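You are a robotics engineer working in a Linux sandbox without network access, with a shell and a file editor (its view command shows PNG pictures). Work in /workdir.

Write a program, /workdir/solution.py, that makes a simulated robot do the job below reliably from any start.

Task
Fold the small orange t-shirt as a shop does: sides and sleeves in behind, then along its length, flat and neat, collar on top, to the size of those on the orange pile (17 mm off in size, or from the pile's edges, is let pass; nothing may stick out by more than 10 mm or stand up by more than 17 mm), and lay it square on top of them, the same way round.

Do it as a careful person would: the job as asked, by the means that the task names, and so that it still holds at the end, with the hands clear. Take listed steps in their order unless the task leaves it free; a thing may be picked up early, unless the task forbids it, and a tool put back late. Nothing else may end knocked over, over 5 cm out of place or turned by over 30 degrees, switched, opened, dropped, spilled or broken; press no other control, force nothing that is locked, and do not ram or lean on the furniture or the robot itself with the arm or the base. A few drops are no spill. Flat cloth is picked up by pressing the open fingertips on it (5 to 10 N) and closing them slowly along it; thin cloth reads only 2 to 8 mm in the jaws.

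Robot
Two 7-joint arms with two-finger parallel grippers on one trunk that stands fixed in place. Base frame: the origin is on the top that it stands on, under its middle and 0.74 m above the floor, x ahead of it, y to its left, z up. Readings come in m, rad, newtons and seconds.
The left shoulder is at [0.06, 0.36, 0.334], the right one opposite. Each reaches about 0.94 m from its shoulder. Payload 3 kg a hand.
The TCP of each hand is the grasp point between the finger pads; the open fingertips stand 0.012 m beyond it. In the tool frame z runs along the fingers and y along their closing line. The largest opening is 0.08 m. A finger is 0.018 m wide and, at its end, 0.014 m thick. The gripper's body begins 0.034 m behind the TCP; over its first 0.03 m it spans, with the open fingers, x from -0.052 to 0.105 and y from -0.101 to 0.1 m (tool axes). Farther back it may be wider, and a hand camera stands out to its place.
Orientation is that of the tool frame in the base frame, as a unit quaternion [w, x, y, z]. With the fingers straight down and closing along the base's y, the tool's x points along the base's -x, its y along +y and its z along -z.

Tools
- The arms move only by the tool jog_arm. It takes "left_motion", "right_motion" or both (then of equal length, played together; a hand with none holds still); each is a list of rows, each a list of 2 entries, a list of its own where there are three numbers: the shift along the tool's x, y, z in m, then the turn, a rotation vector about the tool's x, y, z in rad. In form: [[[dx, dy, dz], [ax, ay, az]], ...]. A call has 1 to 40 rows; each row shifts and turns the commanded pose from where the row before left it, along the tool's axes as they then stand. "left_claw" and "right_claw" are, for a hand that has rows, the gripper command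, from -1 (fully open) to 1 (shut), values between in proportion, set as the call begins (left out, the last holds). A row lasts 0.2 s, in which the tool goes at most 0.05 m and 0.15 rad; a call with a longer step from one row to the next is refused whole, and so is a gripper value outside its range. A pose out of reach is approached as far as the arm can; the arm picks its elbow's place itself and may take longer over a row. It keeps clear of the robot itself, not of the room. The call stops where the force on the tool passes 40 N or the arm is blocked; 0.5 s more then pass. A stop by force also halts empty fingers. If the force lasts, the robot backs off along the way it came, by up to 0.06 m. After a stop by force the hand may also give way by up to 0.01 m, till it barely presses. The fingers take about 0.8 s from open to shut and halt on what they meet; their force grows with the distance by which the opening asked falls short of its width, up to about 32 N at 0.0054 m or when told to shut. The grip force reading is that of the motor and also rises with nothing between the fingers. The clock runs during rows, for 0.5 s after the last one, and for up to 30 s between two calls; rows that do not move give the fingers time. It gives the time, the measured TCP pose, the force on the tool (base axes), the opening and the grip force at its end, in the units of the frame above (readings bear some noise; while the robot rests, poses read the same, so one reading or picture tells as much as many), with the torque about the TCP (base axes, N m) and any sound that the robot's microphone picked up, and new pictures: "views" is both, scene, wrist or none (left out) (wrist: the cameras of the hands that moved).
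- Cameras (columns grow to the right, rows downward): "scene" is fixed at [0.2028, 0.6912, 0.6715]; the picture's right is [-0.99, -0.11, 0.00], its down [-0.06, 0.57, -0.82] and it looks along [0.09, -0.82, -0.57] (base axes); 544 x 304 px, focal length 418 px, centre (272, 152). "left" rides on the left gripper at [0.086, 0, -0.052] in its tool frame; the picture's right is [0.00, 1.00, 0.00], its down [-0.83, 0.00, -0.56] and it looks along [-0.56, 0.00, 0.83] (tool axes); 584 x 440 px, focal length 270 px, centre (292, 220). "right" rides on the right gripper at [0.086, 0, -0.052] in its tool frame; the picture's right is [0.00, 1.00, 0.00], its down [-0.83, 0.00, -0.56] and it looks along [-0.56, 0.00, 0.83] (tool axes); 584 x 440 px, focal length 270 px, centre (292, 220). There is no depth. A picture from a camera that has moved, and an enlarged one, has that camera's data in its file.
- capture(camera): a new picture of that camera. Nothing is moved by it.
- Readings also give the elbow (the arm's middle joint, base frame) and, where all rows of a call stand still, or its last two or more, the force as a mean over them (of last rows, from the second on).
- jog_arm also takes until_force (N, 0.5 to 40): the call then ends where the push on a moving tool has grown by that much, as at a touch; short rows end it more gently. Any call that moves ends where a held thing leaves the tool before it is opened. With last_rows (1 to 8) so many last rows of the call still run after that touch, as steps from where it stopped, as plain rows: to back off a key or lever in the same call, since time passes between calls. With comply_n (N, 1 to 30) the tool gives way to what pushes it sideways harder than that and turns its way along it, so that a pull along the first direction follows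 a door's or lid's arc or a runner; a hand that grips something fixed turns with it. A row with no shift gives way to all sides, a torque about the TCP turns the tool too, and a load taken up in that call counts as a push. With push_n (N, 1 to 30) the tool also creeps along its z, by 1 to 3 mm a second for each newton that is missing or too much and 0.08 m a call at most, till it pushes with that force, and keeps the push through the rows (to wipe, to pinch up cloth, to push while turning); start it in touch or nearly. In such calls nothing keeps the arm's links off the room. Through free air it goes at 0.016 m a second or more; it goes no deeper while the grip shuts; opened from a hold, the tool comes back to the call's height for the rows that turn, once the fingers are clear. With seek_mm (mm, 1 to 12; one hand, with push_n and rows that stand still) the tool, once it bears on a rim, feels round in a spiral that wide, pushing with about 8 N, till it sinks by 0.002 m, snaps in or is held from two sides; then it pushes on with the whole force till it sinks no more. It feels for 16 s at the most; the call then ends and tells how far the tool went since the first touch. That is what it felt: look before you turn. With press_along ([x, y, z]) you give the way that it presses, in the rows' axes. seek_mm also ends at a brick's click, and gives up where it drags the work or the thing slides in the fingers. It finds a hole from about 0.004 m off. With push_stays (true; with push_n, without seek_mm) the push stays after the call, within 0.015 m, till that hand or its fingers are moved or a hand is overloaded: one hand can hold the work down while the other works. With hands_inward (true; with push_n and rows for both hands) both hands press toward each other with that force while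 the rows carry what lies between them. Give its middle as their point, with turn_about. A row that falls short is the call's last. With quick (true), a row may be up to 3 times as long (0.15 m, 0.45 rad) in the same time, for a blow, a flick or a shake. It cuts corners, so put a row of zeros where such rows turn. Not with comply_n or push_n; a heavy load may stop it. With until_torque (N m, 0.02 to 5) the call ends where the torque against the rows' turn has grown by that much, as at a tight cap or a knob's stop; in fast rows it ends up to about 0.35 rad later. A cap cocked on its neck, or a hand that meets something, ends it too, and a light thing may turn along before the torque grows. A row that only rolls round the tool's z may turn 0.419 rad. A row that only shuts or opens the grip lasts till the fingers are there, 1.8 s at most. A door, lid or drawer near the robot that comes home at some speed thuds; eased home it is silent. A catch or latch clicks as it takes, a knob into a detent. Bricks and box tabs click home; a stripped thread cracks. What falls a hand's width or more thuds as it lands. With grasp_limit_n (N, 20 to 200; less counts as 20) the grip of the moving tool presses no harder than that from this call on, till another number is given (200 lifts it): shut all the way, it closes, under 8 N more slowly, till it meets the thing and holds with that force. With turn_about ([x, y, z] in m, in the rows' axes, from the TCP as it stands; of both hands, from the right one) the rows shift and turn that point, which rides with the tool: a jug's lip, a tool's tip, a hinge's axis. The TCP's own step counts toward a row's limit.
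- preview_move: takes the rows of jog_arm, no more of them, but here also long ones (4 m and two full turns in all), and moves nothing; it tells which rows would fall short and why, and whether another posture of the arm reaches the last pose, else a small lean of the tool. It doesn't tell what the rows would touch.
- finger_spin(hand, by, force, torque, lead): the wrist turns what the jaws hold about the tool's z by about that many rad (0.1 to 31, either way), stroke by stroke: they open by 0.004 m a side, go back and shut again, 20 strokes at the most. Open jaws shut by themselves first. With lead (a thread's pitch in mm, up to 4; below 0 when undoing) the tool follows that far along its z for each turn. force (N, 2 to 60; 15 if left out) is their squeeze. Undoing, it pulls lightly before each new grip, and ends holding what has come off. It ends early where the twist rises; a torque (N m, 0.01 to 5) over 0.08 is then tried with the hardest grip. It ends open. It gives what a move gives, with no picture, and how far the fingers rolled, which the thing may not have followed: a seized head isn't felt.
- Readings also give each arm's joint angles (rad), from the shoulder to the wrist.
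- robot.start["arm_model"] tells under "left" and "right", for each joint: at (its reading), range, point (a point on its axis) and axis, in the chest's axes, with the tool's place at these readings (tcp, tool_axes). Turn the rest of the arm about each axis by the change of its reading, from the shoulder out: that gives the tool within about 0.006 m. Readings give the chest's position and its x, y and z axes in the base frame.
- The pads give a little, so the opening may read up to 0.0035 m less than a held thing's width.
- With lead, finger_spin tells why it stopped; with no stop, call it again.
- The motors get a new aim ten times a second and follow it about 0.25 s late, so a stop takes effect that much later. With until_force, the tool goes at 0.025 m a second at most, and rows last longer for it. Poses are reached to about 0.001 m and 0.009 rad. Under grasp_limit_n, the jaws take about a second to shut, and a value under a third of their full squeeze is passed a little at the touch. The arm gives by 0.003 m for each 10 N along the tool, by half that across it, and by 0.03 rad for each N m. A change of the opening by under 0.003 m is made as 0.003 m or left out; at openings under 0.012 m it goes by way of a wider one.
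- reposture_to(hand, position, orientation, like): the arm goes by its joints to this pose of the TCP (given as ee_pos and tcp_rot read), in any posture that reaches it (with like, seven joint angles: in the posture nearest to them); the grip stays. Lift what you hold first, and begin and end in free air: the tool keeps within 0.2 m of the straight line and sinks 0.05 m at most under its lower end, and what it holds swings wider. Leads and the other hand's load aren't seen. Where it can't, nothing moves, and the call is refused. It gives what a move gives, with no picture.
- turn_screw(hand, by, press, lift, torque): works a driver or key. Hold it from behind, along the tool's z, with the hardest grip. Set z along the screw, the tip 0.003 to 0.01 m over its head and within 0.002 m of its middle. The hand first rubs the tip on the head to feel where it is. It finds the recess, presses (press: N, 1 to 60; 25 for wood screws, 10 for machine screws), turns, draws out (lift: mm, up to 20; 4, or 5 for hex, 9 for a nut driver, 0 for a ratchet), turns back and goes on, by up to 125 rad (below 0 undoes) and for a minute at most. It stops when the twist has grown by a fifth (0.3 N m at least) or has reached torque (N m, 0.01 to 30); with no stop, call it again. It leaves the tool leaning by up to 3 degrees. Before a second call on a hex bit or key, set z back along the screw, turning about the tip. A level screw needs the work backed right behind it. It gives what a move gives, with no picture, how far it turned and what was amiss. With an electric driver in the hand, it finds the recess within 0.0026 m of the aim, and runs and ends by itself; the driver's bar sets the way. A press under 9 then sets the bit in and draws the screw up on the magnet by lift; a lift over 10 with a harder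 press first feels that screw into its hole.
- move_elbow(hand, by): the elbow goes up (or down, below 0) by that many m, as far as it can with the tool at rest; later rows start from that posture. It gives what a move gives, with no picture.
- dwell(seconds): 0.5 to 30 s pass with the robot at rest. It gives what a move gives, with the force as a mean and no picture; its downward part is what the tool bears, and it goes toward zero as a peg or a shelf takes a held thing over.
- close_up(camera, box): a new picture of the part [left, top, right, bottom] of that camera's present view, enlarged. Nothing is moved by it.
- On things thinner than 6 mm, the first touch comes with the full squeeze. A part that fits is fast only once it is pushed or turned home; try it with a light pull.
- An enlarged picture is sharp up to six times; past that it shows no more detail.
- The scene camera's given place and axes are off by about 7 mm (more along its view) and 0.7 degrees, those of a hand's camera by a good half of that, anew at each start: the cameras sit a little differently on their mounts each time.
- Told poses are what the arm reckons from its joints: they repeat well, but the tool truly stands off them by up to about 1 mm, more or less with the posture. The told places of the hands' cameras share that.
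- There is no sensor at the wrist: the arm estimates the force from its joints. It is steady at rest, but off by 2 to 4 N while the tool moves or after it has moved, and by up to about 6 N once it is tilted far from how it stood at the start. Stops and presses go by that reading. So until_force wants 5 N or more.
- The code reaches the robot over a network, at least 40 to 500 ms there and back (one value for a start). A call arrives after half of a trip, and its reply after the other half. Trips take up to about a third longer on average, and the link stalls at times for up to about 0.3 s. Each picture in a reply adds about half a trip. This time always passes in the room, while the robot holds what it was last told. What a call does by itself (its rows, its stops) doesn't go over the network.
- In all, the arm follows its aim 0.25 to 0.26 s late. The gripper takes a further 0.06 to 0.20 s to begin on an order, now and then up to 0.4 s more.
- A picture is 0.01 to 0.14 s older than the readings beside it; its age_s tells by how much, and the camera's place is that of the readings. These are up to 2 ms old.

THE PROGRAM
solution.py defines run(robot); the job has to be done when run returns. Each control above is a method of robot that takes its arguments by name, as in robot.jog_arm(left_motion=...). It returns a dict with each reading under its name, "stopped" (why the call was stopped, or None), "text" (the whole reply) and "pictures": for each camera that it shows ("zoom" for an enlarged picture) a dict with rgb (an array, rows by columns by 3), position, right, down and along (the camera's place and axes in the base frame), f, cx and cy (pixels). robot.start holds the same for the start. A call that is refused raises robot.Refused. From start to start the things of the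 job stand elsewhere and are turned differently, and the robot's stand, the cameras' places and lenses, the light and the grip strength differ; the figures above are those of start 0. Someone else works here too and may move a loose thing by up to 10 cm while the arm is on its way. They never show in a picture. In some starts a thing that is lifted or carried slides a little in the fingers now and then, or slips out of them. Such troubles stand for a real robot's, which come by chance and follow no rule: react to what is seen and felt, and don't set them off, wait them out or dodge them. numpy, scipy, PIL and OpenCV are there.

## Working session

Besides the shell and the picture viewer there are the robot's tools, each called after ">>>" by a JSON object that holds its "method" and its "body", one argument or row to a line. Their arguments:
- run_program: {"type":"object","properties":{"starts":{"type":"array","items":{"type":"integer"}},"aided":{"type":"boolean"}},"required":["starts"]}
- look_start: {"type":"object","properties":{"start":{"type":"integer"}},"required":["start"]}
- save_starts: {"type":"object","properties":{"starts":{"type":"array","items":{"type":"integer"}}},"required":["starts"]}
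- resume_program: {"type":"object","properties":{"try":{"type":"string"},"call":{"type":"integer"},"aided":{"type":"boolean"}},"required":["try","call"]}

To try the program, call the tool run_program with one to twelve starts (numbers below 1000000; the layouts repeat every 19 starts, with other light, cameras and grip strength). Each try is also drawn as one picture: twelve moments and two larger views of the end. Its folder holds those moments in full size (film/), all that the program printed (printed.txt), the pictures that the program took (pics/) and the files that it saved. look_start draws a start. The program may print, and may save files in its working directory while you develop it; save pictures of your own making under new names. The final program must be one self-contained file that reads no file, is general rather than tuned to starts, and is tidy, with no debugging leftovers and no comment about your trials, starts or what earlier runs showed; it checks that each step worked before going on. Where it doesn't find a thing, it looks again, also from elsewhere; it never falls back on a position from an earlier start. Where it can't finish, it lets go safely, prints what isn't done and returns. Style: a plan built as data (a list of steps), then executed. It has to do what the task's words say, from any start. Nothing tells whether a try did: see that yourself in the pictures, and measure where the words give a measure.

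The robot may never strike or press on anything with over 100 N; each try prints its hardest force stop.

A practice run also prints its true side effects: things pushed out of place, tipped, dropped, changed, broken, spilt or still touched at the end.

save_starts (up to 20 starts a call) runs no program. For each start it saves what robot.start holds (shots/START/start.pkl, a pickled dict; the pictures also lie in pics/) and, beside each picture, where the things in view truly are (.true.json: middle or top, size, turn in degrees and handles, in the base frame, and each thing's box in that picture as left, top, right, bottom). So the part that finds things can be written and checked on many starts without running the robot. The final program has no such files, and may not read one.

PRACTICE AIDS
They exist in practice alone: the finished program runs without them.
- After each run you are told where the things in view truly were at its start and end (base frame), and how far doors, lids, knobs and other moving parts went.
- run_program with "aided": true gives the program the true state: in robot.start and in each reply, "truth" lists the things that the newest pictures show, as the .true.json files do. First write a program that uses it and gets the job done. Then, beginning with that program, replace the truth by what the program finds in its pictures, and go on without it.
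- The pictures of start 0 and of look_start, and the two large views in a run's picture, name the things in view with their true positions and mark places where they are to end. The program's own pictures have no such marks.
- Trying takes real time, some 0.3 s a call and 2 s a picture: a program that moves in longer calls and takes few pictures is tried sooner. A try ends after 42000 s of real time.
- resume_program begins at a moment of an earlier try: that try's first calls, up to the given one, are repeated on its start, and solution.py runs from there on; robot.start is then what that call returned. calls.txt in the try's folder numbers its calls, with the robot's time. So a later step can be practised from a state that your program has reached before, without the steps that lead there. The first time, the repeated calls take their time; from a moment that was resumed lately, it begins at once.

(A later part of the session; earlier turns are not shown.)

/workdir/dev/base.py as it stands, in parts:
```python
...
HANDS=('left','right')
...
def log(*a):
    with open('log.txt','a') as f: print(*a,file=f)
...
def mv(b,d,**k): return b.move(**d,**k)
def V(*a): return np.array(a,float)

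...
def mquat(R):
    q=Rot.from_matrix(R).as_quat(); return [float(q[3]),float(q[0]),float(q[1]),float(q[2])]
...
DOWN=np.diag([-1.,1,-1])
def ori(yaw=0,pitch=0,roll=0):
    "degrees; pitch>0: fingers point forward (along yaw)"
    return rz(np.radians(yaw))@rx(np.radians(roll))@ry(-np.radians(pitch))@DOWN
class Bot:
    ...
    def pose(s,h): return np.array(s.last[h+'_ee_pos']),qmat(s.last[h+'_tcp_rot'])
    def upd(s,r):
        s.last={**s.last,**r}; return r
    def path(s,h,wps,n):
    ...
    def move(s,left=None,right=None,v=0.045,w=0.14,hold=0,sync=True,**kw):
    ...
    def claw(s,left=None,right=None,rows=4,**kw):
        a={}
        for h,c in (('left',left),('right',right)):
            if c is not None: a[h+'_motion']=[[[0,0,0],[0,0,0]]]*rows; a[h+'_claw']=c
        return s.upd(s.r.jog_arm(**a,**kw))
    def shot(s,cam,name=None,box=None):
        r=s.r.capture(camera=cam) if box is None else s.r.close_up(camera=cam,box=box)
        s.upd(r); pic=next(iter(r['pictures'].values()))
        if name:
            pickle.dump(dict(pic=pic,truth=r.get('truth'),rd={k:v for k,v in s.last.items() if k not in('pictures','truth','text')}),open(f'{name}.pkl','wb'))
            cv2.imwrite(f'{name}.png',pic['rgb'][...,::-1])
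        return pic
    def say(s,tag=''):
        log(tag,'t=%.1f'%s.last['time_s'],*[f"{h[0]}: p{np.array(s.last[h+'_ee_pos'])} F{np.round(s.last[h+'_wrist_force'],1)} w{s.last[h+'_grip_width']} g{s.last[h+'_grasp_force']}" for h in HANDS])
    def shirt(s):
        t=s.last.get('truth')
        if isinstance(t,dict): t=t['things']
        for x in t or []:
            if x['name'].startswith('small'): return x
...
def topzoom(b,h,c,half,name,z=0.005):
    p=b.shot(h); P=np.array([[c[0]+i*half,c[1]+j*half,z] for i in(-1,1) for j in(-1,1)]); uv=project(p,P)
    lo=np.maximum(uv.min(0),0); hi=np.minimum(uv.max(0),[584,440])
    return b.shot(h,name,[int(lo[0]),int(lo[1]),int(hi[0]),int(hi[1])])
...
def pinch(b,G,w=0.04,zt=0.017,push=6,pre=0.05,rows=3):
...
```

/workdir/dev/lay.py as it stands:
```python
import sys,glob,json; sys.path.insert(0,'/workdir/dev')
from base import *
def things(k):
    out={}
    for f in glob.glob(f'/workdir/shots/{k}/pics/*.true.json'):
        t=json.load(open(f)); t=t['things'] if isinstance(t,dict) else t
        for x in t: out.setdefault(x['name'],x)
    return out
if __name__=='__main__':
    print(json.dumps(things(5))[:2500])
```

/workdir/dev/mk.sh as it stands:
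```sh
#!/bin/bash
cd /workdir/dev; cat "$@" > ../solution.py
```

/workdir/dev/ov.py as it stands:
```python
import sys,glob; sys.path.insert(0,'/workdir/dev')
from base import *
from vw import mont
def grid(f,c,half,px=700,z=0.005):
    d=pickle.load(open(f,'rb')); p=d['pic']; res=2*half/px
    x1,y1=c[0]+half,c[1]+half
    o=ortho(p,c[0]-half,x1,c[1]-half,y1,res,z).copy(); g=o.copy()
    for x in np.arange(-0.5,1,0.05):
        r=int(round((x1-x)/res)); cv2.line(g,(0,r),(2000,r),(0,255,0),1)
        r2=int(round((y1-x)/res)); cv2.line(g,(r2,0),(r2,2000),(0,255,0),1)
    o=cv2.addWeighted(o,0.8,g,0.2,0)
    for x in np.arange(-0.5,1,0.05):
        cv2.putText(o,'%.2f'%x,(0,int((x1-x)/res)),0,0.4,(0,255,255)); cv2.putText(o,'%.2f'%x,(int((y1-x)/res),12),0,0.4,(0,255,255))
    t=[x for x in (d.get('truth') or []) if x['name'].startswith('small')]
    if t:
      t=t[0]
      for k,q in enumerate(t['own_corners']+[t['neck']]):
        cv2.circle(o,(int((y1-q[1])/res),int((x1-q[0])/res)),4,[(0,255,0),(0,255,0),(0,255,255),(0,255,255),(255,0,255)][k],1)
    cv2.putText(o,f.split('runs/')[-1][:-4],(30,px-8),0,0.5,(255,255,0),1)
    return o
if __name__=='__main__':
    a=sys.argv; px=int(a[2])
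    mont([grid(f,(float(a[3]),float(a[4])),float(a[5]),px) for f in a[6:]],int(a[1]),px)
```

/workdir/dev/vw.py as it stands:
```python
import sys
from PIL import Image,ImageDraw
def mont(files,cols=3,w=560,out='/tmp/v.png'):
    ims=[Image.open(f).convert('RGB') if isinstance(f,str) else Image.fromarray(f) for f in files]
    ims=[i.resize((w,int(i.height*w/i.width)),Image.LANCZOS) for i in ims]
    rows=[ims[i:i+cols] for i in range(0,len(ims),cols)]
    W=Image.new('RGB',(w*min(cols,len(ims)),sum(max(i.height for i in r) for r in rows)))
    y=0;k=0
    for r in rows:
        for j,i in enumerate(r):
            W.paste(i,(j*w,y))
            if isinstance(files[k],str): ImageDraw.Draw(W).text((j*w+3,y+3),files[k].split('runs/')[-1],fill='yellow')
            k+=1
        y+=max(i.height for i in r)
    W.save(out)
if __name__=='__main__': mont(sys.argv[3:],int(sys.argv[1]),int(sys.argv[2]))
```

View /tmp/v.png

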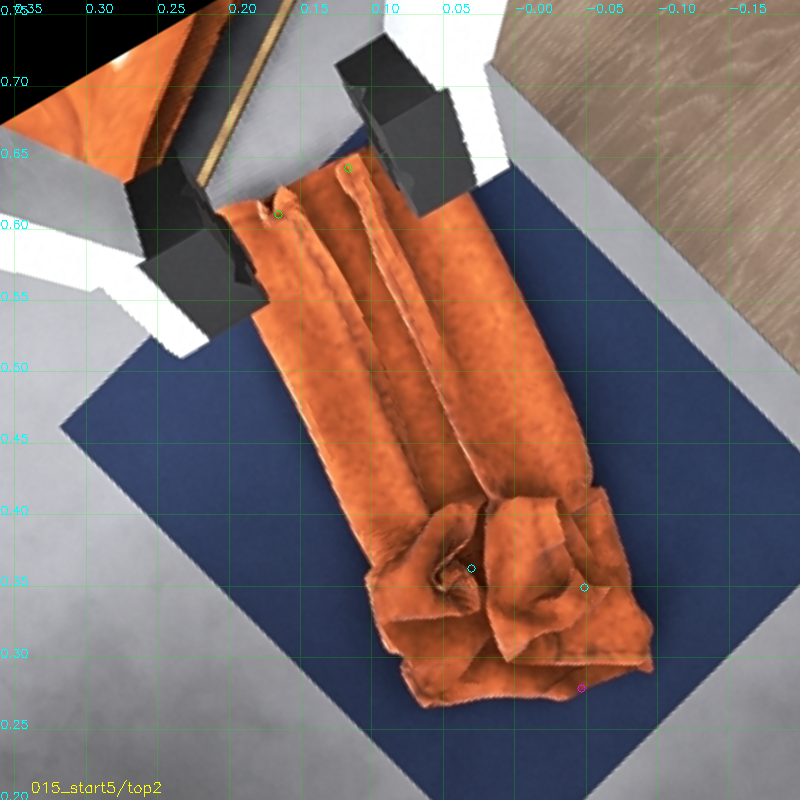

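```bash
cd /workdir; cat > dev/e11.py <<'EOF'
def U(deg): return V(np.cos(np.radians(deg)),np.sin(np.radians(deg)),0)
O=V(0.647,0.133,0); A=U(202); Lt=U(112)
def P(al,la,z=0): return O+al*A+la*Lt+V(0,0,z)
def tilt(axis,deg,R): return Rot.from_rotvec(np.array(axis)*np.radians(deg)).as_matrix()@R
Z=V(0,0,1)
def run(robot):
    b=Bot(robot); t=time.time()
    RL,RR=ori(-68,25),ori(112,25)
    b.move(left=(P(0.0,0.055,0.15),RL),right=[(P(0.1,-0.25,0.2),RR),(P(0.0,-0.055,0.15),RR)][1])
    pinch(b,{'left':(P(0.008,0.055,0.003),RL),'right':(P(0.008,-0.055,0.003),RR)},w=0.046)
    W={'left':[],'right':[]}; n=8; r=0.152
    for k in range(1,n+1):
        th=np.pi*k/n
        for h,la,R in (('left',0.055,RL),('right',-0.055,RR)):
            W[h].append((P(0.16-r*np.cos(th),la,0.014+0.75*r*np.sin(th)+0.03*k/n),tilt(np.cross(Z,A),20*k/n,R)))
    mv(b,W,v=0.03); b.say('folded'); b.shot('scene','s1')
    b.move(left=(b.pose('left')[0],None),right=(b.pose('right')[0],None),left_claw=0.4,right_claw=0.4,hold=1); b.say('open')
    l,r_=b.pose('left')[0],b.pose('right')[0]
    b.move(left=[(l+0.025*A,None),(l+0.025*A+0.08*Z,None),(P(0.15,0,0.4),ori(22,-34))],right=[(r_+0.025*A,None),(r_+0.025*A+0.08*Z,None),([0.5,-0.25,0.2],ori(75,56))],left_claw=0.4)
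    b.claw(left=-1,rows=1)
    topzoom(b,'left',P(0.27,0),0.18,'top1'); b.say('looked'); log(b.shirt())
    R0=ori(-68,0)
    b.move(left=(P(0.165,0,0.12),R0))
    pinch(b,{'left':(P(0.168,0,0.008),R0)},w=0.056)
    b.shot('left','pin')
    b.move(left=[(P(0.2,0,0.1),None),(P(0.34,0,0.25),None),(P(0.34,0,0.33),None)],v=0.03); b.say('lifted')
    b.shot('right','hang1'); b.shot('scene','s2')
    C=V(0.731,0.302,0.048); u=U(155); R1=ori(65,0)
    b.move(left=(C+0.125*u+0.27*Z,R1),v=0.03,hold=3); b.shot('right','hang2'); b.shot('scene','s3')
    b.move(left=[(C+0.125*u+0.225*Z,R1),(C+0.03*u+0.155*Z,tilt(np.cross(Z,-u),-10,R1))],v=0.02); b.shot('right','lay1')
    b.move(left=[(C-0.05*u+0.085*Z,tilt(np.cross(Z,-u),-20,R1)),(C-0.10*u+0.035*Z,tilt(np.cross(Z,-u),-30,R1))],v=0.02); b.shot('right','lay2'); b.say('laid')
    b.move(left=(b.pose('left')[0],None),left_claw=0.2,hold=1)
    l=b.pose('left')[0]
    b.move(left=[(l-0.03*u+0.01*Z,None),(l-0.04*u+0.1*Z,None),(C+0.33*Z+0.08*U(0),ori(0,-34))])
    b.claw(left=-1,rows=1)
    topzoom(b,'left',C,0.18,'top2',z=0.05); b.shot('right','end'); log(b.shirt()); log(time.time()-t)
EOF
python - <<'EOF'
import sys; sys.path.insert(0,'/workdir/dev')
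exec(open('/workdir/dev/base.py').read()); exec(open('/workdir/dev/e11.py').read())
print('finger dir after tilt +20 about Z x A (A=travel):',tilt(np.cross(Z,A),20,DOWN)[:,2]@A)
EOF
```

```text
finger dir after tilt +20 about Z x A (A=travel): -0.3420201433256687
```

```bash
cd /workdir; sed -i 's/-u),-10,/-u),10,/; s/-u),-20,/-u),20,/; s/-u),-30,/-u),30,/' dev/e11.py; dev/mk.sh base.py e11.py
```

```text
(no output)
```

>>> {"method": "resume_program", "body": {
  "try": "015_start5",
  "call": 73,
  "aided": true
}}

```text
start 5: the program crashed; ended at 166 s after 15 calls; force stops 0; side effects: none; picture: runs/016_start5/film.png
truly, at the start (base frame, m): small orange t-shirt middle [0.418, 0.038, 0.022], its own corners (two of the hem, then the upper outer ends) [[0.462, 0.005, 0.003], [0.411, 0.039, 0.002], [0.456, 0.097, 0.001], [0.337, -0.055, 0.002]], the middle of its top edge [0.365, 0.062, 0.002], 22% lying open; folded orange t-shirt middle [0.731, 0.302, 0.037], turned 65.0 degrees; folded orange t-shirt middle [0.719, 0.302, 0.016], turned 63.0 degrees; shirt board middle [0.725, 0.3, 0.003], turned 64.0 degrees
truly, at the end (base frame, m): small orange t-shirt middle [0.44, 0.041, 0.014], its own corners (two of the hem, then the upper outer ends) [[0.508, 0.098, 0.038], [0.462, 0.055, 0.022], [0.365, -0.052, 0.032], [0.376, 0.03, 0.008]], the middle of its top edge [0.292, -0.048, 0.002], 37% lying open; folded orange t-shirt middle [0.722, 0.303, 0.016], turned 63.0 degrees; folded orange t-shirt middle [0.734, 0.303, 0.037], turned 66.0 degrees; shirt board middle [0.727, 0.301, 0.003], turned 64.0 degrees
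Traceback (most recent call last):
  File "solution.py", line 150, in run
    pinch(b,{'left':(P(0.168,0,0.008),R0)},w=0.056)
    ~~~~~^^^^^^^^^^^^^^^^^^^^^^^^^^^^^^^^^^^^^^^^^^
  File "solution.py", line 126, in pinch
    assert all(b.last[h+'_grip_width']>0.0008 for h in G),'missed'
           ~~~^^^^^^^^^^^^^^^^^^^^^^^^^^^^^^^^^^^^^^^^^^^
AssertionError: missed
```

```bash
cd /workdir; cat runs/016_start5/log.txt; tail -16 runs/016_start5/calls.txt; python dev/ov.py 1 700 0.48 0.08 0.28 runs/016_start5/top1.pkl
```

```text
  at t=145.5 l: p[0.6182 0.1805 0.0215] F[0.9 2.3 1.6] w0.0462 g0.1 r: p[0.6612 0.0793 0.0206] F[0.5 0.1 0.4] w0.0459 g0.0
  pushed t=146.8 l: p[0.6178 0.1799 0.0198] F[-0.6  2.2  2.4] w0.0462 g0.0 r: p[0.6606 0.0798 0.0197] F[ 1.4 -1.5  4.4] w0.0459 g0.2
  shut t=149.1 l: p[0.6182 0.1791 0.0196] F[-1.5  1.5  5.7] w0.0033 g31.3 r: p[0.6604 0.0813 0.0197] F[-0.1 -0.5  6.4] w0.0033 g31.1
  off left [0.1756 0.0717 0.0883] 0.206
  off right [0.167  0.0667 0.0893] 0.197
folded t=152.3 l: p[0.5127 0.1388 0.1323] F[ 0.5  2.3 -1.3] w0.0033 g30.8 r: p[0.5453 0.0318 0.1333] F[ 0.2  0.6 -0.5] w0.0033 g31.6
open t=154.5 l: p[0.5129 0.1387 0.1322] F[ 0.5  2.5 -1.1] w0.0241 g0.0 r: p[0.5455 0.0322 0.1328] F[-0.2  0.  -0.1] w0.0241 g0.1
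  off left [-0.0007  0.0594 -0.2673] 1.885
  off right [ 0.0226  0.2733 -0.0673] 0.825
looked t=158.0 l: p[0.5072 0.1362 0.1326] F[ 0.6  1.9 -0.9] w0.0799 g0.1 r: p[0.5227 0.0232 0.1327] F[ 0.8 -0.2 -0.9] w0.0241 g0.1
{'name': 'small orange t-shirt', 'centre': [0.44, 0.041, 0.014], 'corners': [[0.583, 0.014, 0.004], [0.554, 0.168, 0.052], [0.28, 0.055, 0.013], [0.313, -0.095, 0.02]], 'top_z': 0.06, 'own_corners': [[0.508, 0.098, 0.038], [0.462, 0.055, 0.022], [0.365, -0.052, 0.032], [0.376, 0.03, 0.008]], 'lies_open': 0.37, 'neck': [0.292, -0.048, 0.002]}
  off left [0.0132 0.065  0.0126] 0.465
  off left [0.0159 0.0661 0.1075] 0.465
  at t=161.7 l: p[0.5071 0.1362 0.1325] F[ 0.6  2.  -1. ] w0.0559 g0.1 r: p[0.5226 0.0232 0.1327] F[ 0.9 -0.2 -1.1] w0.0241 g0.0
  pushed t=163.5 l: p[0.5079 0.1348 0.1296] F[-0.4  2.1 -0.5] w0.0559 g0.1 r: p[0.5227 0.0232 0.1328] F[ 0.9 -0.1 -1.1] w0.0241 g0.0
  shut t=166.3 l: p[0.509  0.1333 0.1262] F[ 0.7  1.8 -1. ] w0.0 g24.1 r: p[0.5227 0.0233 0.1327] F[ 0.8  0.1 -1.2] w0.0241 g0.1
73 139.8 s close_up
74 143.7 s jog_arm
75 145.5 s jog_arm
76 146.8 s jog_arm
77 149.1 s jog_arm
78 152.3 s jog_arm
79 152.7 s capture
80 154.5 s jog_arm
81 156.4 s jog_arm
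82 158.0 s jog_arm
83 158.4 s capture
84 158.9 s close_up
85 160.1 s jog_arm
86 161.7 s jog_arm
87 163.5 s jog_arm
88 166.3 s jog_arm
```

View /tmp/v.png

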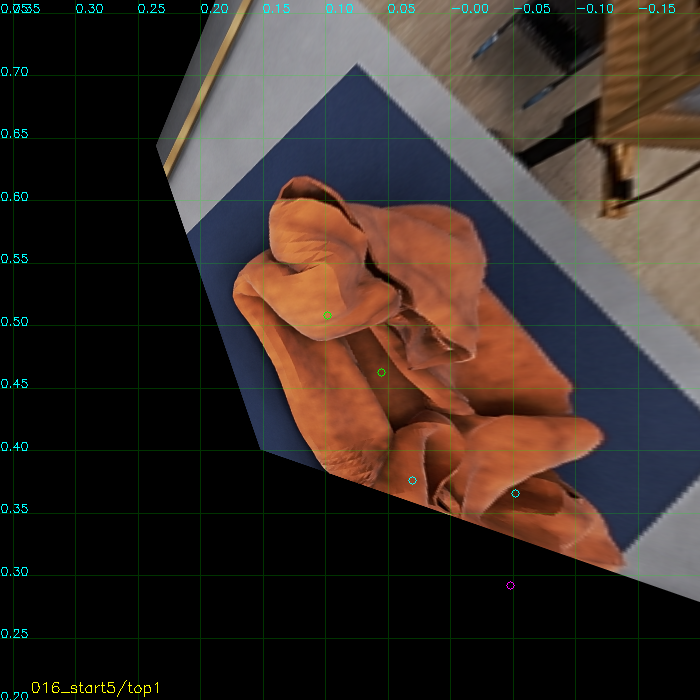

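```bash
cd /workdir; ls runs/016_start5 runs/016_start5/film; cat runs/016_start5/printed.txt | head; python dev/vw.py 2 700 runs/016_start5/s1.png $(ls runs/016_start5/film/* | tail -3); python - <<'EOF'
import pickle
d=pickle.load(open('/workdir/runs/016_start5/s1.pkl','rb'))['rd']
for k,v in d.items(): print(k,v if k!='arm_model' else '')
s=pickle.load(open('/workdir/shots/5/start.pkl','rb'))
import json; print(json.dumps(s['arm_model']['left']))
EOF
```

```text
runs/016_start5:
calls.txt
film
film.png
log.txt
pics
printed.txt
s1.pkl
s1.png
solution.py
top1.pkl
top1.png

runs/016_start5/film:
00_100s.png
01_106s.png
02_113s.png
03_120s.png
04_126s.png
05_133s.png
06_133s.png
07_144s.png
08_152s.png
09_153s.png
10_162s.png
11_166s.png
Traceback (most recent call last):
  File "solution.py", line 150, in run
    pinch(b,{'left':(P(0.168,0,0.008),R0)},w=0.056)
    ~~~~~^^^^^^^^^^^^^^^^^^^^^^^^^^^^^^^^^^^^^^^^^^
  File "solution.py", line 126, in pinch
    assert all(b.last[h+'_grip_width']>0.0008 for h in G),'missed'
stopped None
time_s 152.3
left_ee_pos [0.5127, 0.1388, 0.1323]
left_tcp_rot [0.221, 0.557, 0.798, -0.065]
left_wrist_force [0.5, 2.3, -1.3]
left_torque [-0.14, 0.1, -0.02]
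left_grip_width 0.0033
left_grasp_force 30.8
left_joint angles [-1.204, -1.14, 1.691, 2.487, 1.895, 1.122, -1.92]
left_elbow [0.0322, 0.0589, 0.4571]
right_ee_pos [0.5453, 0.0318, 0.1333]
right_tcp_rot [-0.181, 0.818, -0.529, -0.137]
right_wrist_force [0.2, 0.6, -0.5]
right_torque [-0.25, 0.23, 0.18]
right_grip_width 0.0033
right_grasp_force 31.6
right_joint angles [0.096, 0.513, 0.557, 2.101, 0.367, 0.394, -1.756]
right_elbow [0.2709, -0.2961, 0.575]
chest position [-0.0001, -0.0, 0.3342]
chest axes [[1.0, 0.0, 0.0], [0.0, 1.0, 0.0], [0.0, 0.0, 1.0]]
stops so far 1
1.12 times; it has an f, cx and cy of its own 
arm_model 
left joints allow a turn about the tool's z of [0.175, 0.0]
right joints allow a turn about the tool's z of [0.0, -2.793]
hardest press of base, trunk or arm so far 33 N
left_mean force [-1.32, 1.57, 5.39]
right_mean force [-0.1, -0.59, 6.38]
left hand out of reach, approached as far as the arm can row 7 (row 7: the arm would meet the robot's body; short by 0.009 m and 0.0 rad)
taken 
{"at": [0.04014, -0.00838, 0.01501, 2.19528, 0.0007, 0.95417, 0.05463], "range": [[-2.86234, 2.86234], [-1.72788, 1.72788], [-2.86234, 2.86234], [0.10472, 3.03687], [-2.86234, 2.86234], [-0.57596, 3.12414], [-3.64774, 2.07694]], "point": [[0.06, 0.36, 0.0], [0.06, 0.36, 0.0], [0.0573, 0.3601, 0.316], [0.1397, 0.3556, 0.3167], [0.5002, 0.3357, 0.1621], [0.5002, 0.3357, 0.1621], [0.5881, 0.3308, 0.0552]], "axis": [[0.0, 0.0, -1.0], [0.0401, 0.9992, 0.0], [0.0084, -0.0003, -1.0], [0.0551, 0.9985, 0.0001], [-0.8149, 0.0449, 0.5779], [0.0547, 0.9985, -0.0005], [-0.0005, 0.0005, 1.0]], "slides": [false, false, false, false, false, false, false], "tcp": [0.5882, 0.3308, -0.0448], "tool_axes": [[-1.0, 0.0001, -0.0005], [0.0001, 1.0, -0.0005], [0.0005, -0.0005, -1.0]]}
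```

View /tmp/v.png

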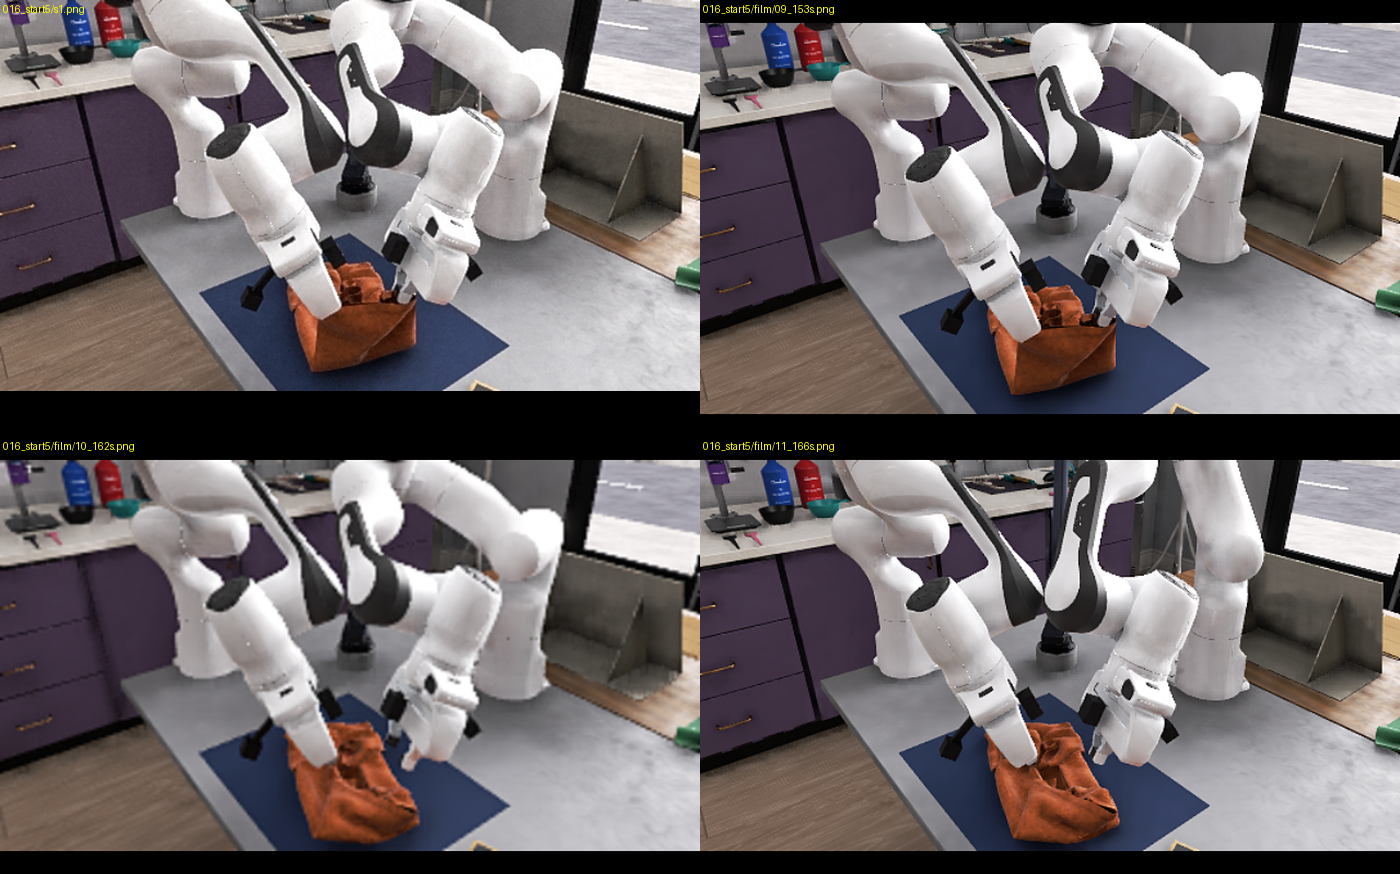

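```bash
cd /workdir; cat > dev/kin.py <<'EOF'
class Arm:
    def __init__(s,model,chest):
        s.q0=np.array(model['at']); s.lo,s.hi=np.array(model['range']).T
        s.pts=np.array(model['point'])+chest; s.ax=np.array(model['axis'],float); s.ax/=np.linalg.norm(s.ax,axis=1)[:,None]
        s.tcp=np.array(model['tcp'])+chest; s.R0=Rot.from_matrix(np.array(model['tool_axes']).T).as_matrix()
        s.side=np.sign(s.pts[0,1])
    def fk(s,q):
        turns=Rot.from_rotvec(s.ax*(np.array(q)-s.q0)[:,None]).as_matrix()
        R,t=np.eye(3),np.zeros(3); P=[];A=[]
        for T,p,a in zip(turns,s.pts,s.ax):
            P.append(R@p+t); A.append(R@a); t=t+R@(p-T@p); R=R@T
        return R@s.tcp+t,R@s.R0,np.array(P),np.array(A)
    def jac(s,q):
        p,R,P,A=s.fk(q); return np.vstack([np.cross(A,p-P).T,A.T]),p,R,P,A
    def swivel(s,q):
        _,_,P,A=s.fk(q); u=P[4]-P[0]; u/=np.linalg.norm(u); e=P[3]-P[0]
        h=np.cross([0,0,1.],u); h/=np.linalg.norm(h); v=np.cross(u,h)
        return np.arctan2(s.side*(e@h),e@v)
EOF
cat > dev/e12.py <<'EOF'
def U(deg): return V(np.cos(np.radians(deg)),np.sin(np.radians(deg)),0)
Z=V(0,0,1)
def tr(b,n):
    t=b.last['truth']; t=t['things'] if isinstance(t,dict) else t
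    return [x for x in t if x['name'].startswith(n)]
def run(robot):
    b=Bot(robot); D=[]
    jog=robot.jog_arm
    def J(**k):
        q={h:b.last[h+'_joint angles'] for h in HANDS}; t0=b.last['time_s']; r=jog(**k); D.append((q,k,{h:r[h+'_joint angles'] for h in HANDS},r['time_s']-t0,r['text'])); return r
    class W:
        def __getattr__(s,n): return J if n=='jog_arm' else getattr(robot,n)
    b.r=W()
    b.move(left=([0.35,0.2,0.5],ori(0,-34)),right=([0.4,-0.35,0.3],ori(30,0)))
    b.shot('left','a'); B=tr(b,'shirt board')[0]; log(tr(b,'shirt board'),tr(b,'folded'))
    c=V(*B['centre'][:2],0); yaw=B['yaw']; u=U(yaw)
    var=int(round(c[0]*1000+c[1]*1000))%3; pit=[0,8,14][var]; log('pitch',pit)
    zt=0.0135+0.009*np.sin(np.radians(pit))
    R=ori(yaw,pit); p=c-u*(0.115+0.02)
    b.move(left=[(p+0.12*Z,R),(p+0.03*Z,R)]); b.move(left=(p+zt*Z,R),v=0.01); b.say('down'); b.shot('left','p0'); b.shot('scene','s0')
    b.move(left=(p+zt*Z+u*0.07,R),v=0.012); b.say('half'); b.shot('left','p1')
    b.move(left=(p+zt*Z+u*0.13,R),v=0.012); b.say('pushed')
    b.move(left=[(p+zt*Z+u*0.12,R),(p+u*0.11+0.12*Z,R),([0.4,0.25,0.5],ori(0,-34))])
    b.shot('left','b'); log(tr(b,'shirt board'),tr(b,'folded'))
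    B=tr(b,'shirt board')[0]; c=V(*B['centre'][:2],0); yaw=B['yaw']; u=-U(yaw)
    R=ori(yaw-180,pit); p=c-u*(0.115+0.02)
    b.move(left=[(p+0.15*Z,ori(yaw-90,0)),(p+0.12*Z,R),(p+0.03*Z,R)]); b.move(left=(p+zt*Z,R),v=0.01); b.say('down')
    b.move(left=(p+zt*Z+u*0.13,R),v=0.012); b.say('pushed')
    b.move(left=[(p+zt*Z+u*0.12,R),(p+u*0.11+0.12*Z,R)])
    for h,by in (('left',0.3),('right',0.3),('left',-0.05),('right',-0.05)):
        t0=b.last['time_s']; e0=b.last[h+'_elbow']; b.upd(robot.move_elbow(hand=h,by=by)); log('elbow',h,by,b.last['time_s']-t0,e0,b.last[h+'_elbow'],b.last[h+'_joint angles'])
    t0=b.last['time_s']; b.upd(robot.reposture_to(hand='left',position=[0.35,0.2,0.5],orientation=mquat(ori(0,-34)),like=[0.4,-0.4,0,2.0,0,0.5,0.4])); log('repost',b.last['time_s']-t0,b.last['left_joint angles'])
    b.shot('left','c'); log(tr(b,'shirt board'),tr(b,'folded'))
    rng=np.random.default_rng(int(c[0]*1e4))
    for i in range(14):
        b.move(right=([rng.uniform(0.3,0.5),rng.uniform(-0.4,-0.15),rng.uniform(0.15,0.5)],ori(rng.uniform(-20,150),rng.uniform(-30,40))))
    pickle.dump((robot.start['arm_model'],D),open('D.pkl','wb'))
EOF
dev/mk.sh base.py kin.py e12.py; python - <<'EOF'
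import sys; sys.path.insert(0,'/workdir/dev')
from lay import *
for k in range(19):
    t=things(k); B=t.get('shirt board'); P=t.get('folded orange t-shirt'); S=t.get('small orange t-shirt')
    if B is None: print(k,'-'); continue
    c=np.array(B['centre'][:2]); a=np.radians(B['yaw']); u=np.array([np.cos(a),np.sin(a)]); v=np.array([-u[1],u[0]])
    C=np.array([c+i*0.115*u+j*0.14*v for i,j in((-1,-1),(-1,1))]); st=C@np.array([[1,-1],[1,1]])/2**.5
    print(k,c,B['yaw'],'near corners (s,t)',st.round(2).tolist(),int(round(c[0]*1000+c[1]*1000))%3)
EOF
```

```text
0 [0.441 0.303] 55.0 near corners (s,t) [[0.44, -0.26], [0.39, 0.02]] 0
1 [0.524 0.274] 50.0 near corners (s,t) [[0.46, -0.33], [0.44, -0.05]] 0
2 [0.664 0.365] 22.0 near corners (s,t) [[0.57, -0.3], [0.68, -0.04]] 0
3 [0.586 0.225] 36.0 near corners (s,t) [[0.44, -0.38], [0.48, -0.1]] 1
4 [0.545 0.306] 68.0 near corners (s,t) [[0.55, -0.34], [0.44, -0.09]] 2
5 [0.725 0.3  ] 64.0 near corners (s,t) [[0.66, -0.47], [0.57, -0.21]] 2
6 [0.557 0.267] 57.0 near corners (s,t) [[0.5, -0.37], [0.44, -0.09]] 2
7 [0.53  0.407] 26.0 near corners (s,t) [[0.51, -0.18], [0.6, 0.08]] 1
8 [0.489 0.226] 54.0 near corners (s,t) [[0.41, -0.34], [0.37, -0.07]] 1
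9 [0.583 0.307] 73.0 near corners (s,t) [[0.59, -0.37], [0.46, -0.13]] 2
10 [0.586 0.249] 36.0 near corners (s,t) [[0.45, -0.36], [0.5, -0.08]] 1
11 [0.627 0.384] 59.0 near corners (s,t) [[0.64, -0.34], [0.57, -0.06]] 0
12 [0.481 0.309] 54.0 near corners (s,t) [[0.47, -0.28], [0.42, -0.0]] 1
13 [0.565 0.166] 43.0 near corners (s,t) [[0.4, -0.42], [0.41, -0.14]] 2
14 [0.503 0.289] 59.0 near corners (s,t) [[0.48, -0.31], [0.41, -0.04]] 0
15 [0.554 0.421] 65.0 near corners (s,t) [[0.63, -0.26], [0.53, -0.0]] 0
16 [0.638 0.24 ] 44.0 near corners (s,t) [[0.5, -0.42], [0.51, -0.14]] 2
17 [0.617 0.247] 27.0 near corners (s,t) [[0.46, -0.36], [0.54, -0.09]] 0
18 [0.415 0.191] 56.0 near corners (s,t) [[0.34, -0.32], [0.29, -0.04]] 0
```

>>> {"method": "run_program", "body": {
  "starts": [18,0,8,12,13,6],
  "aided": true
}}

```text
start 18: the program crashed; ended at 3 s after 2 calls; force stops 0; side effects: none; picture: runs/017_start18/film.png
truly, at the start (base frame, m): small orange t-shirt middle [0.213, -0.051, 0.022], its own corners (two of the hem, then the upper outer ends) [[0.262, -0.078, 0.003], [0.206, -0.051, 0.002], [0.243, 0.012, 0.001], [0.147, -0.155, 0.002]], the middle of its top edge [0.157, -0.035, 0.002], 22% lying open; folded orange t-shirt middle [0.422, 0.192, 0.037], turned 57.0 degrees; shirt board middle [0.415, 0.191, 0.003], turned 56.0 degrees
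truly, at the end (base frame, m): small orange t-shirt middle [0.213, -0.051, 0.022], its own corners (two of the hem, then the upper outer ends) [[0.262, -0.078, 0.003], [0.206, -0.051, 0.002], [0.243, 0.012, 0.001], [0.147, -0.155, 0.002]], the middle of its top edge [0.157, -0.035, 0.002], 22% lying open
Traceback (most recent call last):
  File "solution.py", line 159, in run
    b.shot('left','a'); B=tr(b,'shirt board')[0]; log(tr(b,'shirt board'),tr(b,'folded'))
                          ~~~~~~~~~~~~~~~~~~~^^^
IndexError: list index out of range

start 0: the program crashed; ended at 2 s after 2 calls; force stops 0; side effects: none; picture: runs/017_start0/film.png
truly, at the start (base frame, m): small orange t-shirt middle [0.178, 0.033, 0.022], its own corners (two of the hem, then the upper outer ends) [[0.227, 0.007, 0.003], [0.171, 0.033, 0.002], [0.208, 0.097, 0.001], [0.114, -0.072, 0.002]], the middle of its top edge [0.122, 0.048, 0.002], 22% lying open; folded orange t-shirt middle [0.448, 0.304, 0.037], turned 57.0 degrees; folded orange t-shirt middle [0.432, 0.303, 0.016], turned 54.0 degrees; shirt board middle [0.441, 0.303, 0.003], turned 55.0 degrees
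truly, at the end (base frame, m): small orange t-shirt middle [0.178, 0.033, 0.022], its own corners (two of the hem, then the upper outer ends) [[0.227, 0.007, 0.003], [0.171, 0.033, 0.002], [0.208, 0.097, 0.001], [0.114, -0.072, 0.002]], the middle of its top edge [0.122, 0.048, 0.002], 22% lying open
Traceback (most recent call last):
  File "solution.py", line 159, in run
    b.shot('left','a'); B=tr(b,'shirt board')[0]; log(tr(b,'shirt board'),tr(b,'folded'))
                          ~~~~~~~~~~~~~~~~~~~^^^
IndexError: list index out of range

start 8: the program crashed; ended at 3 s after 2 calls; force stops 0; side effects: none; picture: runs/017_start8/film.png
truly, at the start (base frame, m): small orange t-shirt middle [0.315, 0.054, 0.022], its own corners (two of the hem, then the upper outer ends) [[0.368, 0.036, 0.003], [0.308, 0.053, 0.002], [0.334, 0.122, 0.001], [0.269, -0.06, 0.002]], the middle of its top edge [0.258, 0.06, 0.002], 22% lying open; folded orange t-shirt middle [0.496, 0.227, 0.037], turned 55.0 degrees; folded orange t-shirt middle [0.48, 0.226, 0.016], turned 53.0 degrees; shirt board middle [0.489, 0.226, 0.003], turned 54.0 degrees
truly, at the end (base frame, m): small orange t-shirt middle [0.315, 0.054, 0.022], its own corners (two of the hem, then the upper outer ends) [[0.368, 0.036, 0.003], [0.308, 0.053, 0.002], [0.334, 0.122, 0.001], [0.269, -0.06, 0.002]], the middle of its top edge [0.258, 0.06, 0.002], 22% lying open
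Traceback (most recent call last):
  File "solution.py", line 159, in run
    b.shot('left','a'); B=tr(b,'shirt board')[0]; log(tr(b,'shirt board'),tr(b,'folded'))
                          ~~~~~~~~~~~~~~~~~~~^^^
IndexError: list index out of range

start 12: the program crashed; ended at 3 s after 2 calls; force stops 0; side effects: none; picture: runs/017_start12/film.png
truly, at the start (base frame, m): small orange t-shirt middle [0.2, 0.043, 0.022], its own corners (two of the hem, then the upper outer ends) [[0.254, 0.033, 0.003], [0.193, 0.041, 0.002], [0.209, 0.113, 0.001], [0.168, -0.076, 0.002]], the middle of its top edge [0.142, 0.041, 0.002], 22% lying open; folded orange t-shirt middle [0.488, 0.31, 0.037], turned 55.0 degrees; folded orange t-shirt middle [0.471, 0.309, 0.016], turned 52.0 degrees; shirt board middle [0.481, 0.309, 0.003], turned 54.0 degrees
truly, at the end (base frame, m): small orange t-shirt middle [0.2, 0.043, 0.022], its own corners (two of the hem, then the upper outer ends) [[0.254, 0.033, 0.003], [0.193, 0.041, 0.002], [0.209, 0.113, 0.001], [0.168, -0.076, 0.002]], the middle of its top edge [0.142, 0.041, 0.002], 22% lying open
Traceback (most recent call last):
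  File "solution.py", line 159, in run
    b.shot('left','a'); B=tr(b,'shirt board')[0]; log(tr(b,'shirt board'),tr(b,'folded'))
                          ~~~~~~~~~~~~~~~~~~~^^^
IndexError: list index out of range

start 13: the program crashed; ended at 3 s after 2 calls; force stops 0; side effects: none; picture: runs/017_start13/film.png
truly, at the start (base frame, m): small orange t-shirt middle [0.351, 0.061, 0.022], its own corners (two of the hem, then the upper outer ends) [[0.399, 0.032, 0.003], [0.344, 0.061, 0.002], [0.384, 0.123, 0.001], [0.28, -0.04, 0.002]], the middle of its top edge [0.296, 0.079, 0.002], 22% lying open; folded orange t-shirt middle [0.572, 0.166, 0.037], turned 45.0 degrees; folded orange t-shirt middle [0.563, 0.171, 0.016], turned 42.0 degrees; shirt board middle [0.565, 0.166, 0.003], turned 43.0 degrees
truly, at the end (base frame, m): small orange t-shirt middle [0.351, 0.061, 0.022], its own corners (two of the hem, then the upper outer ends) [[0.399, 0.032, 0.003], [0.344, 0.061, 0.002], [0.384, 0.123, 0.001], [0.28, -0.04, 0.002]], the middle of its top edge [0.296, 0.079, 0.002], 22% lying open
Traceback (most recent call last):
  File "solution.py", line 159, in run
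    b.shot('left','a'); B=tr(b,'shirt board')[0]; log(tr(b,'shirt board'),tr(b,'folded'))
                          ~~~~~~~~~~~~~~~~~~~^^^
IndexError: list index out of range

start 6: the program crashed; ended at 3 s after 2 calls; force stops 0; side effects: none; picture: runs/017_start6/film.png
truly, at the start (base frame, m): small orange t-shirt middle [0.281, 0.017, 0.022], its own corners (two of the hem, then the upper outer ends) [[0.336, 0.005, 0.003], [0.274, 0.015, 0.002], [0.292, 0.086, 0.001], [0.247, -0.101, 0.002]], the middle of its top edge [0.223, 0.017, 0.002], 22% lying open; folded orange t-shirt middle [0.564, 0.268, 0.037], turned 59.0 degrees; folded orange t-shirt middle [0.548, 0.266, 0.016], turned 56.0 degrees; shirt board middle [0.557, 0.267, 0.003], turned 57.0 degrees
truly, at the end (base frame, m): small orange t-shirt middle [0.281, 0.017, 0.022], its own corners (two of the hem, then the upper outer ends) [[0.336, 0.005, 0.003], [0.274, 0.015, 0.002], [0.292, 0.086, 0.001], [0.247, -0.101, 0.002]], the middle of its top edge [0.223, 0.017, 0.002], 22% lying open
Traceback (most recent call last):
  File "solution.py", line 159, in run
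    b.shot('left','a'); B=tr(b,'shirt board')[0]; log(tr(b,'shirt board'),tr(b,'folded'))
                          ~~~~~~~~~~~~~~~~~~~^^^
IndexError: list index out of range
```

```bash
cd /workdir; python - <<'EOF'
import pickle
d=pickle.load(open('/workdir/runs/017_start0/a.pkl','rb')); print([x['name'] for x in d['truth']], d['rd']['left_ee_pos'])
EOF
python - <<'EOF'
import sys,re; sys.path.insert(0,'/workdir/dev')
from lay import *
T=[]
for k in range(19):
    t=things(k); T.append((t['small orange t-shirt']['centre'][:2],t['shirt board']['centre'][:2],t['shirt board']['yaw']))
open('/workdir/dev/tab.py','w').write('TAB='+repr(T)+'\n')
s=open('/workdir/dev/e12.py').read()
s=s.replace("B=tr(b,'shirt board')[0]; log(tr(b,'shirt board'),tr(b,'folded'))","K=int(np.argmin([np.linalg.norm(np.array(x[0])-b.shirt()['centre'][:2]) for x in TAB])); B=dict(centre=TAB[K][1],yaw=TAB[K][2])")
s=s.replace("B=tr(b,'shirt board')[0]; c=V(*B['centre'][:2],0); yaw=B['yaw']; u=-U(yaw)","c=c+u*0.12; u=-U(yaw)")
s=s.replace("log(tr(b,'shirt board'),tr(b,'folded'))","log([(x['name'],x['centre'],x.get('yaw')) for x in tr(b,'')])")
open('/workdir/dev/e12.py','w').write(s)
EOF
dev/mk.sh base.py kin.py tab.py e12.py
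```

```text
['small orange t-shirt'] [0.35, 0.1996, 0.4997]
```

>>> {"method": "run_program", "body": {
  "starts": [18,12,13],
  "aided": true
}}

```text
start 18: the program ran to its end; ended at 74 s after 35 calls; force stops 0; side effects: none; picture: runs/018_start18/film.png
truly, at the start (base frame, m): small orange t-shirt middle [0.213, -0.051, 0.022], its own corners (two of the hem, then the upper outer ends) [[0.262, -0.078, 0.003], [0.206, -0.051, 0.002], [0.243, 0.012, 0.001], [0.147, -0.155, 0.002]], the middle of its top edge [0.157, -0.035, 0.002], 22% lying open; folded orange t-shirt middle [0.422, 0.192, 0.037], turned 57.0 degrees; shirt board middle [0.415, 0.191, 0.003], turned 56.0 degrees
truly, at the end (base frame, m): small orange t-shirt middle [0.213, -0.051, 0.022], its own corners (two of the hem, then the upper outer ends) [[0.262, -0.078, 0.003], [0.206, -0.051, 0.002], [0.243, 0.012, 0.001], [0.147, -0.155, 0.002]], the middle of its top edge [0.157, -0.035, 0.002], 22% lying open

start 12: the program ran to its end; ended at 81 s after 35 calls; force stops 0; side effects: none; picture: runs/018_start12/film.png
truly, at the start (base frame, m): small orange t-shirt middle [0.2, 0.043, 0.022], its own corners (two of the hem, then the upper outer ends) [[0.254, 0.033, 0.003], [0.193, 0.041, 0.002], [0.209, 0.113, 0.001], [0.168, -0.076, 0.002]], the middle of its top edge [0.142, 0.041, 0.002], 22% lying open; folded orange t-shirt middle [0.488, 0.31, 0.037], turned 55.0 degrees; folded orange t-shirt middle [0.471, 0.309, 0.016], turned 52.0 degrees; shirt board middle [0.481, 0.309, 0.003], turned 54.0 degrees
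truly, at the end (base frame, m): small orange t-shirt middle [0.2, 0.043, 0.022], its own corners (two of the hem, then the upper outer ends) [[0.254, 0.033, 0.003], [0.193, 0.041, 0.002], [0.209, 0.113, 0.001], [0.168, -0.076, 0.002]], the middle of its top edge [0.142, 0.041, 0.002], 22% lying open

start 13: the program ran to its end; ended at 69 s after 35 calls; force stops 0; side effects: none; picture: runs/018_start13/film.png
truly, at the start (base frame, m): small orange t-shirt middle [0.351, 0.061, 0.022], its own corners (two of the hem, then the upper outer ends) [[0.399, 0.032, 0.003], [0.344, 0.061, 0.002], [0.384, 0.123, 0.001], [0.28, -0.04, 0.002]], the middle of its top edge [0.296, 0.079, 0.002], 22% lying open; folded orange t-shirt middle [0.572, 0.166, 0.037], turned 45.0 degrees; folded orange t-shirt middle [0.563, 0.171, 0.016], turned 42.0 degrees; shirt board middle [0.565, 0.166, 0.003], turned 43.0 degrees
truly, at the end (base frame, m): small orange t-shirt middle [0.351, 0.061, 0.022], its own corners (two of the hem, then the upper outer ends) [[0.399, 0.032, 0.003], [0.344, 0.061, 0.002], [0.384, 0.123, 0.001], [0.28, -0.04, 0.002]], the middle of its top edge [0.296, 0.079, 0.002], 22% lying open
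```

```bash
cd /workdir; cat runs/018_start18/log.txt; grep -v -e elbow -e repost runs/018_start12/log.txt runs/018_start13/log.txt -h | cut -c1-120; python dev/ov.py 3 480 0.45 0.2 0.35 runs/018_start{18,12,13}/{a,b,c}.pkl
```

```text
pitch 0
down t=7.4 l: p[0.3394 0.0796 0.0129] F[ 0.6 -0.4  1.6] w0.0801 g0.1 r: p[ 0.4004 -0.3498  0.3004] F[ 3.5 -2.2 -0.5] w0.0801 g0.1
half t=10.3 l: p[0.3782 0.1373 0.0144] F[-1.  -3.1 -0.6] w0.0801 g0.1 r: p[ 0.4005 -0.3497  0.3004] F[ 3.3 -2.8 -0.4] w0.0801 g0.1
pushed t=12.7 l: p[0.4116 0.1866 0.0133] F[ 0.4 -0.1  1. ] w0.0801 g0.0 r: p[ 0.4004 -0.3498  0.3004] F[ 3.4 -2.9 -0.5] w0.0801 g0.2
  off left [0.0011 0.0031 0.    ] 0.01
[('small orange t-shirt', [0.213, -0.051, 0.022], None)]
down t=23.1 l: p[0.5573 0.403  0.0137] F[0.  0.1 1.1] w0.0801 g0.0 r: p[ 0.4004 -0.3498  0.3004] F[ 4.1 -0.9 -0.8] w0.0801 g0.1
pushed t=26.2 l: p[0.4852 0.2945 0.0138] F[ 1.  -1.2  0.1] w0.0801 g0.0 r: p[ 0.4005 -0.3497  0.3004] F[ 4.1 -0.8 -0.6] w0.0801 g0.0
elbow left 0.3 1.0999999999999979 [0.1729, 0.346, 0.6401] [0.174, 0.3461, 0.64] [0.161, 0.103, -0.047, 2.601, 0.016, 0.443, -2.066]
elbow right 0.3 1.0 [-0.0569, -0.37, 0.639] [-0.0569, -0.37, 0.639] [0.063, -0.621, -0.031, 2.745, -0.021, 1.023, -0.476]
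elbow left -0.05 2.700000000000003 [0.174, 0.3461, 0.64] [0.1449, 0.1749, 0.5891] [1.545, 0.569, -1.323, 2.525, 0.942, 0.707, -2.712]
elbow right -0.05 2.0 [-0.0569, -0.37, 0.639] [-0.0288, -0.546, 0.587] [0.845, -0.85, -0.766, 2.71, -0.595, 1.189, 0.003]
repost 5.5 [1.197, -0.459, -0.66, 1.984, 0.08, 2.014, 0.679]
[('small orange t-shirt', [0.213, -0.051, 0.022], None)]
pitch 8
  off left [-0.0014 -0.0026 -0.0005] 0.009
down t=8.0 l: p[0.4012 0.1997 0.0144] F[ 1.7 -1.  -0.9] w0.08 g0.1 r: p[ 0.3996 -0.3498  0.3002] F[ 2.3 -0.1 -0.3] w0.08
half t=10.7 l: p[0.4428 0.256  0.0144] F[ 0.2 -0.5 -1.2] w0.08 g0.1 r: p[ 0.3996 -0.3496  0.3002] F[ 1.7 -0.3 -0.9] w0.0
pushed t=13.1 l: p[0.4785 0.3058 0.0152] F[ 0.  -1.3 -1.4] w0.08 g0.0 r: p[ 0.3996 -0.3497  0.3002] F[ 1.7 -0.2 -0.9] w0
  off left [-0.0042  0.     -0.0003] 0.013
[('small orange t-shirt', [0.2, 0.043, 0.022], None)]
down t=24.1 l: p[0.6299 0.5153 0.0149] F[-0.8 -1.3  0.9] w0.08 g0.1 r: p[ 0.3996 -0.3496  0.3001] F[2.  0.  1.4] w0.08 g
pushed t=27.1 l: p[0.5547 0.4098 0.0154] F[-1.  -0.9  0.5] w0.08 g0.0 r: p[ 0.3996 -0.3497  0.3001] F[2.1 0.  1.4] w0.08
[('small orange t-shirt', [0.2, 0.043, 0.022], None)]
pitch 14
down t=6.6 l: p[0.4662 0.0737 0.0155] F[0.5 1.9 1.3] w0.0801 g0.0 r: p[ 0.3993 -0.3492  0.2996] F[ 0.4 -0.1 -0.8] w0.080
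half t=8.8 l: p[0.5172 0.1205 0.0162] F[-2.  -1.1  1.5] w0.0798 g0.1 r: p[ 0.3992 -0.3493  0.2995] F[ 0.5 -0.1 -0.9] w0.
pushed t=10.8 l: p[0.5616 0.1636 0.0161] F[-1.7 -1.8  2.5] w0.0801 g0.2 r: p[ 0.3992 -0.3493  0.2996] F[ 0.5  0.  -0.8] 
[('small orange t-shirt', [0.351, 0.061, 0.022], None)]
down t=21.5 l: p[0.7513 0.3393 0.0161] F[-0.8  0.4  3.6] w0.0801 g0.0 r: p[ 0.3992 -0.3493  0.2995] F[0.3 0.8 0. ] w0.08
pushed t=24.3 l: p[0.6569 0.2515 0.0161] F[1.3 2.8 3.1] w0.0801 g0.1 r: p[ 0.3992 -0.3493  0.2995] F[0.3 0.8 0. ] w0.080
[('small orange t-shirt', [0.351, 0.061, 0.022], None)]
  off right [0.0016 0.0001 0.0017] 0.031
```

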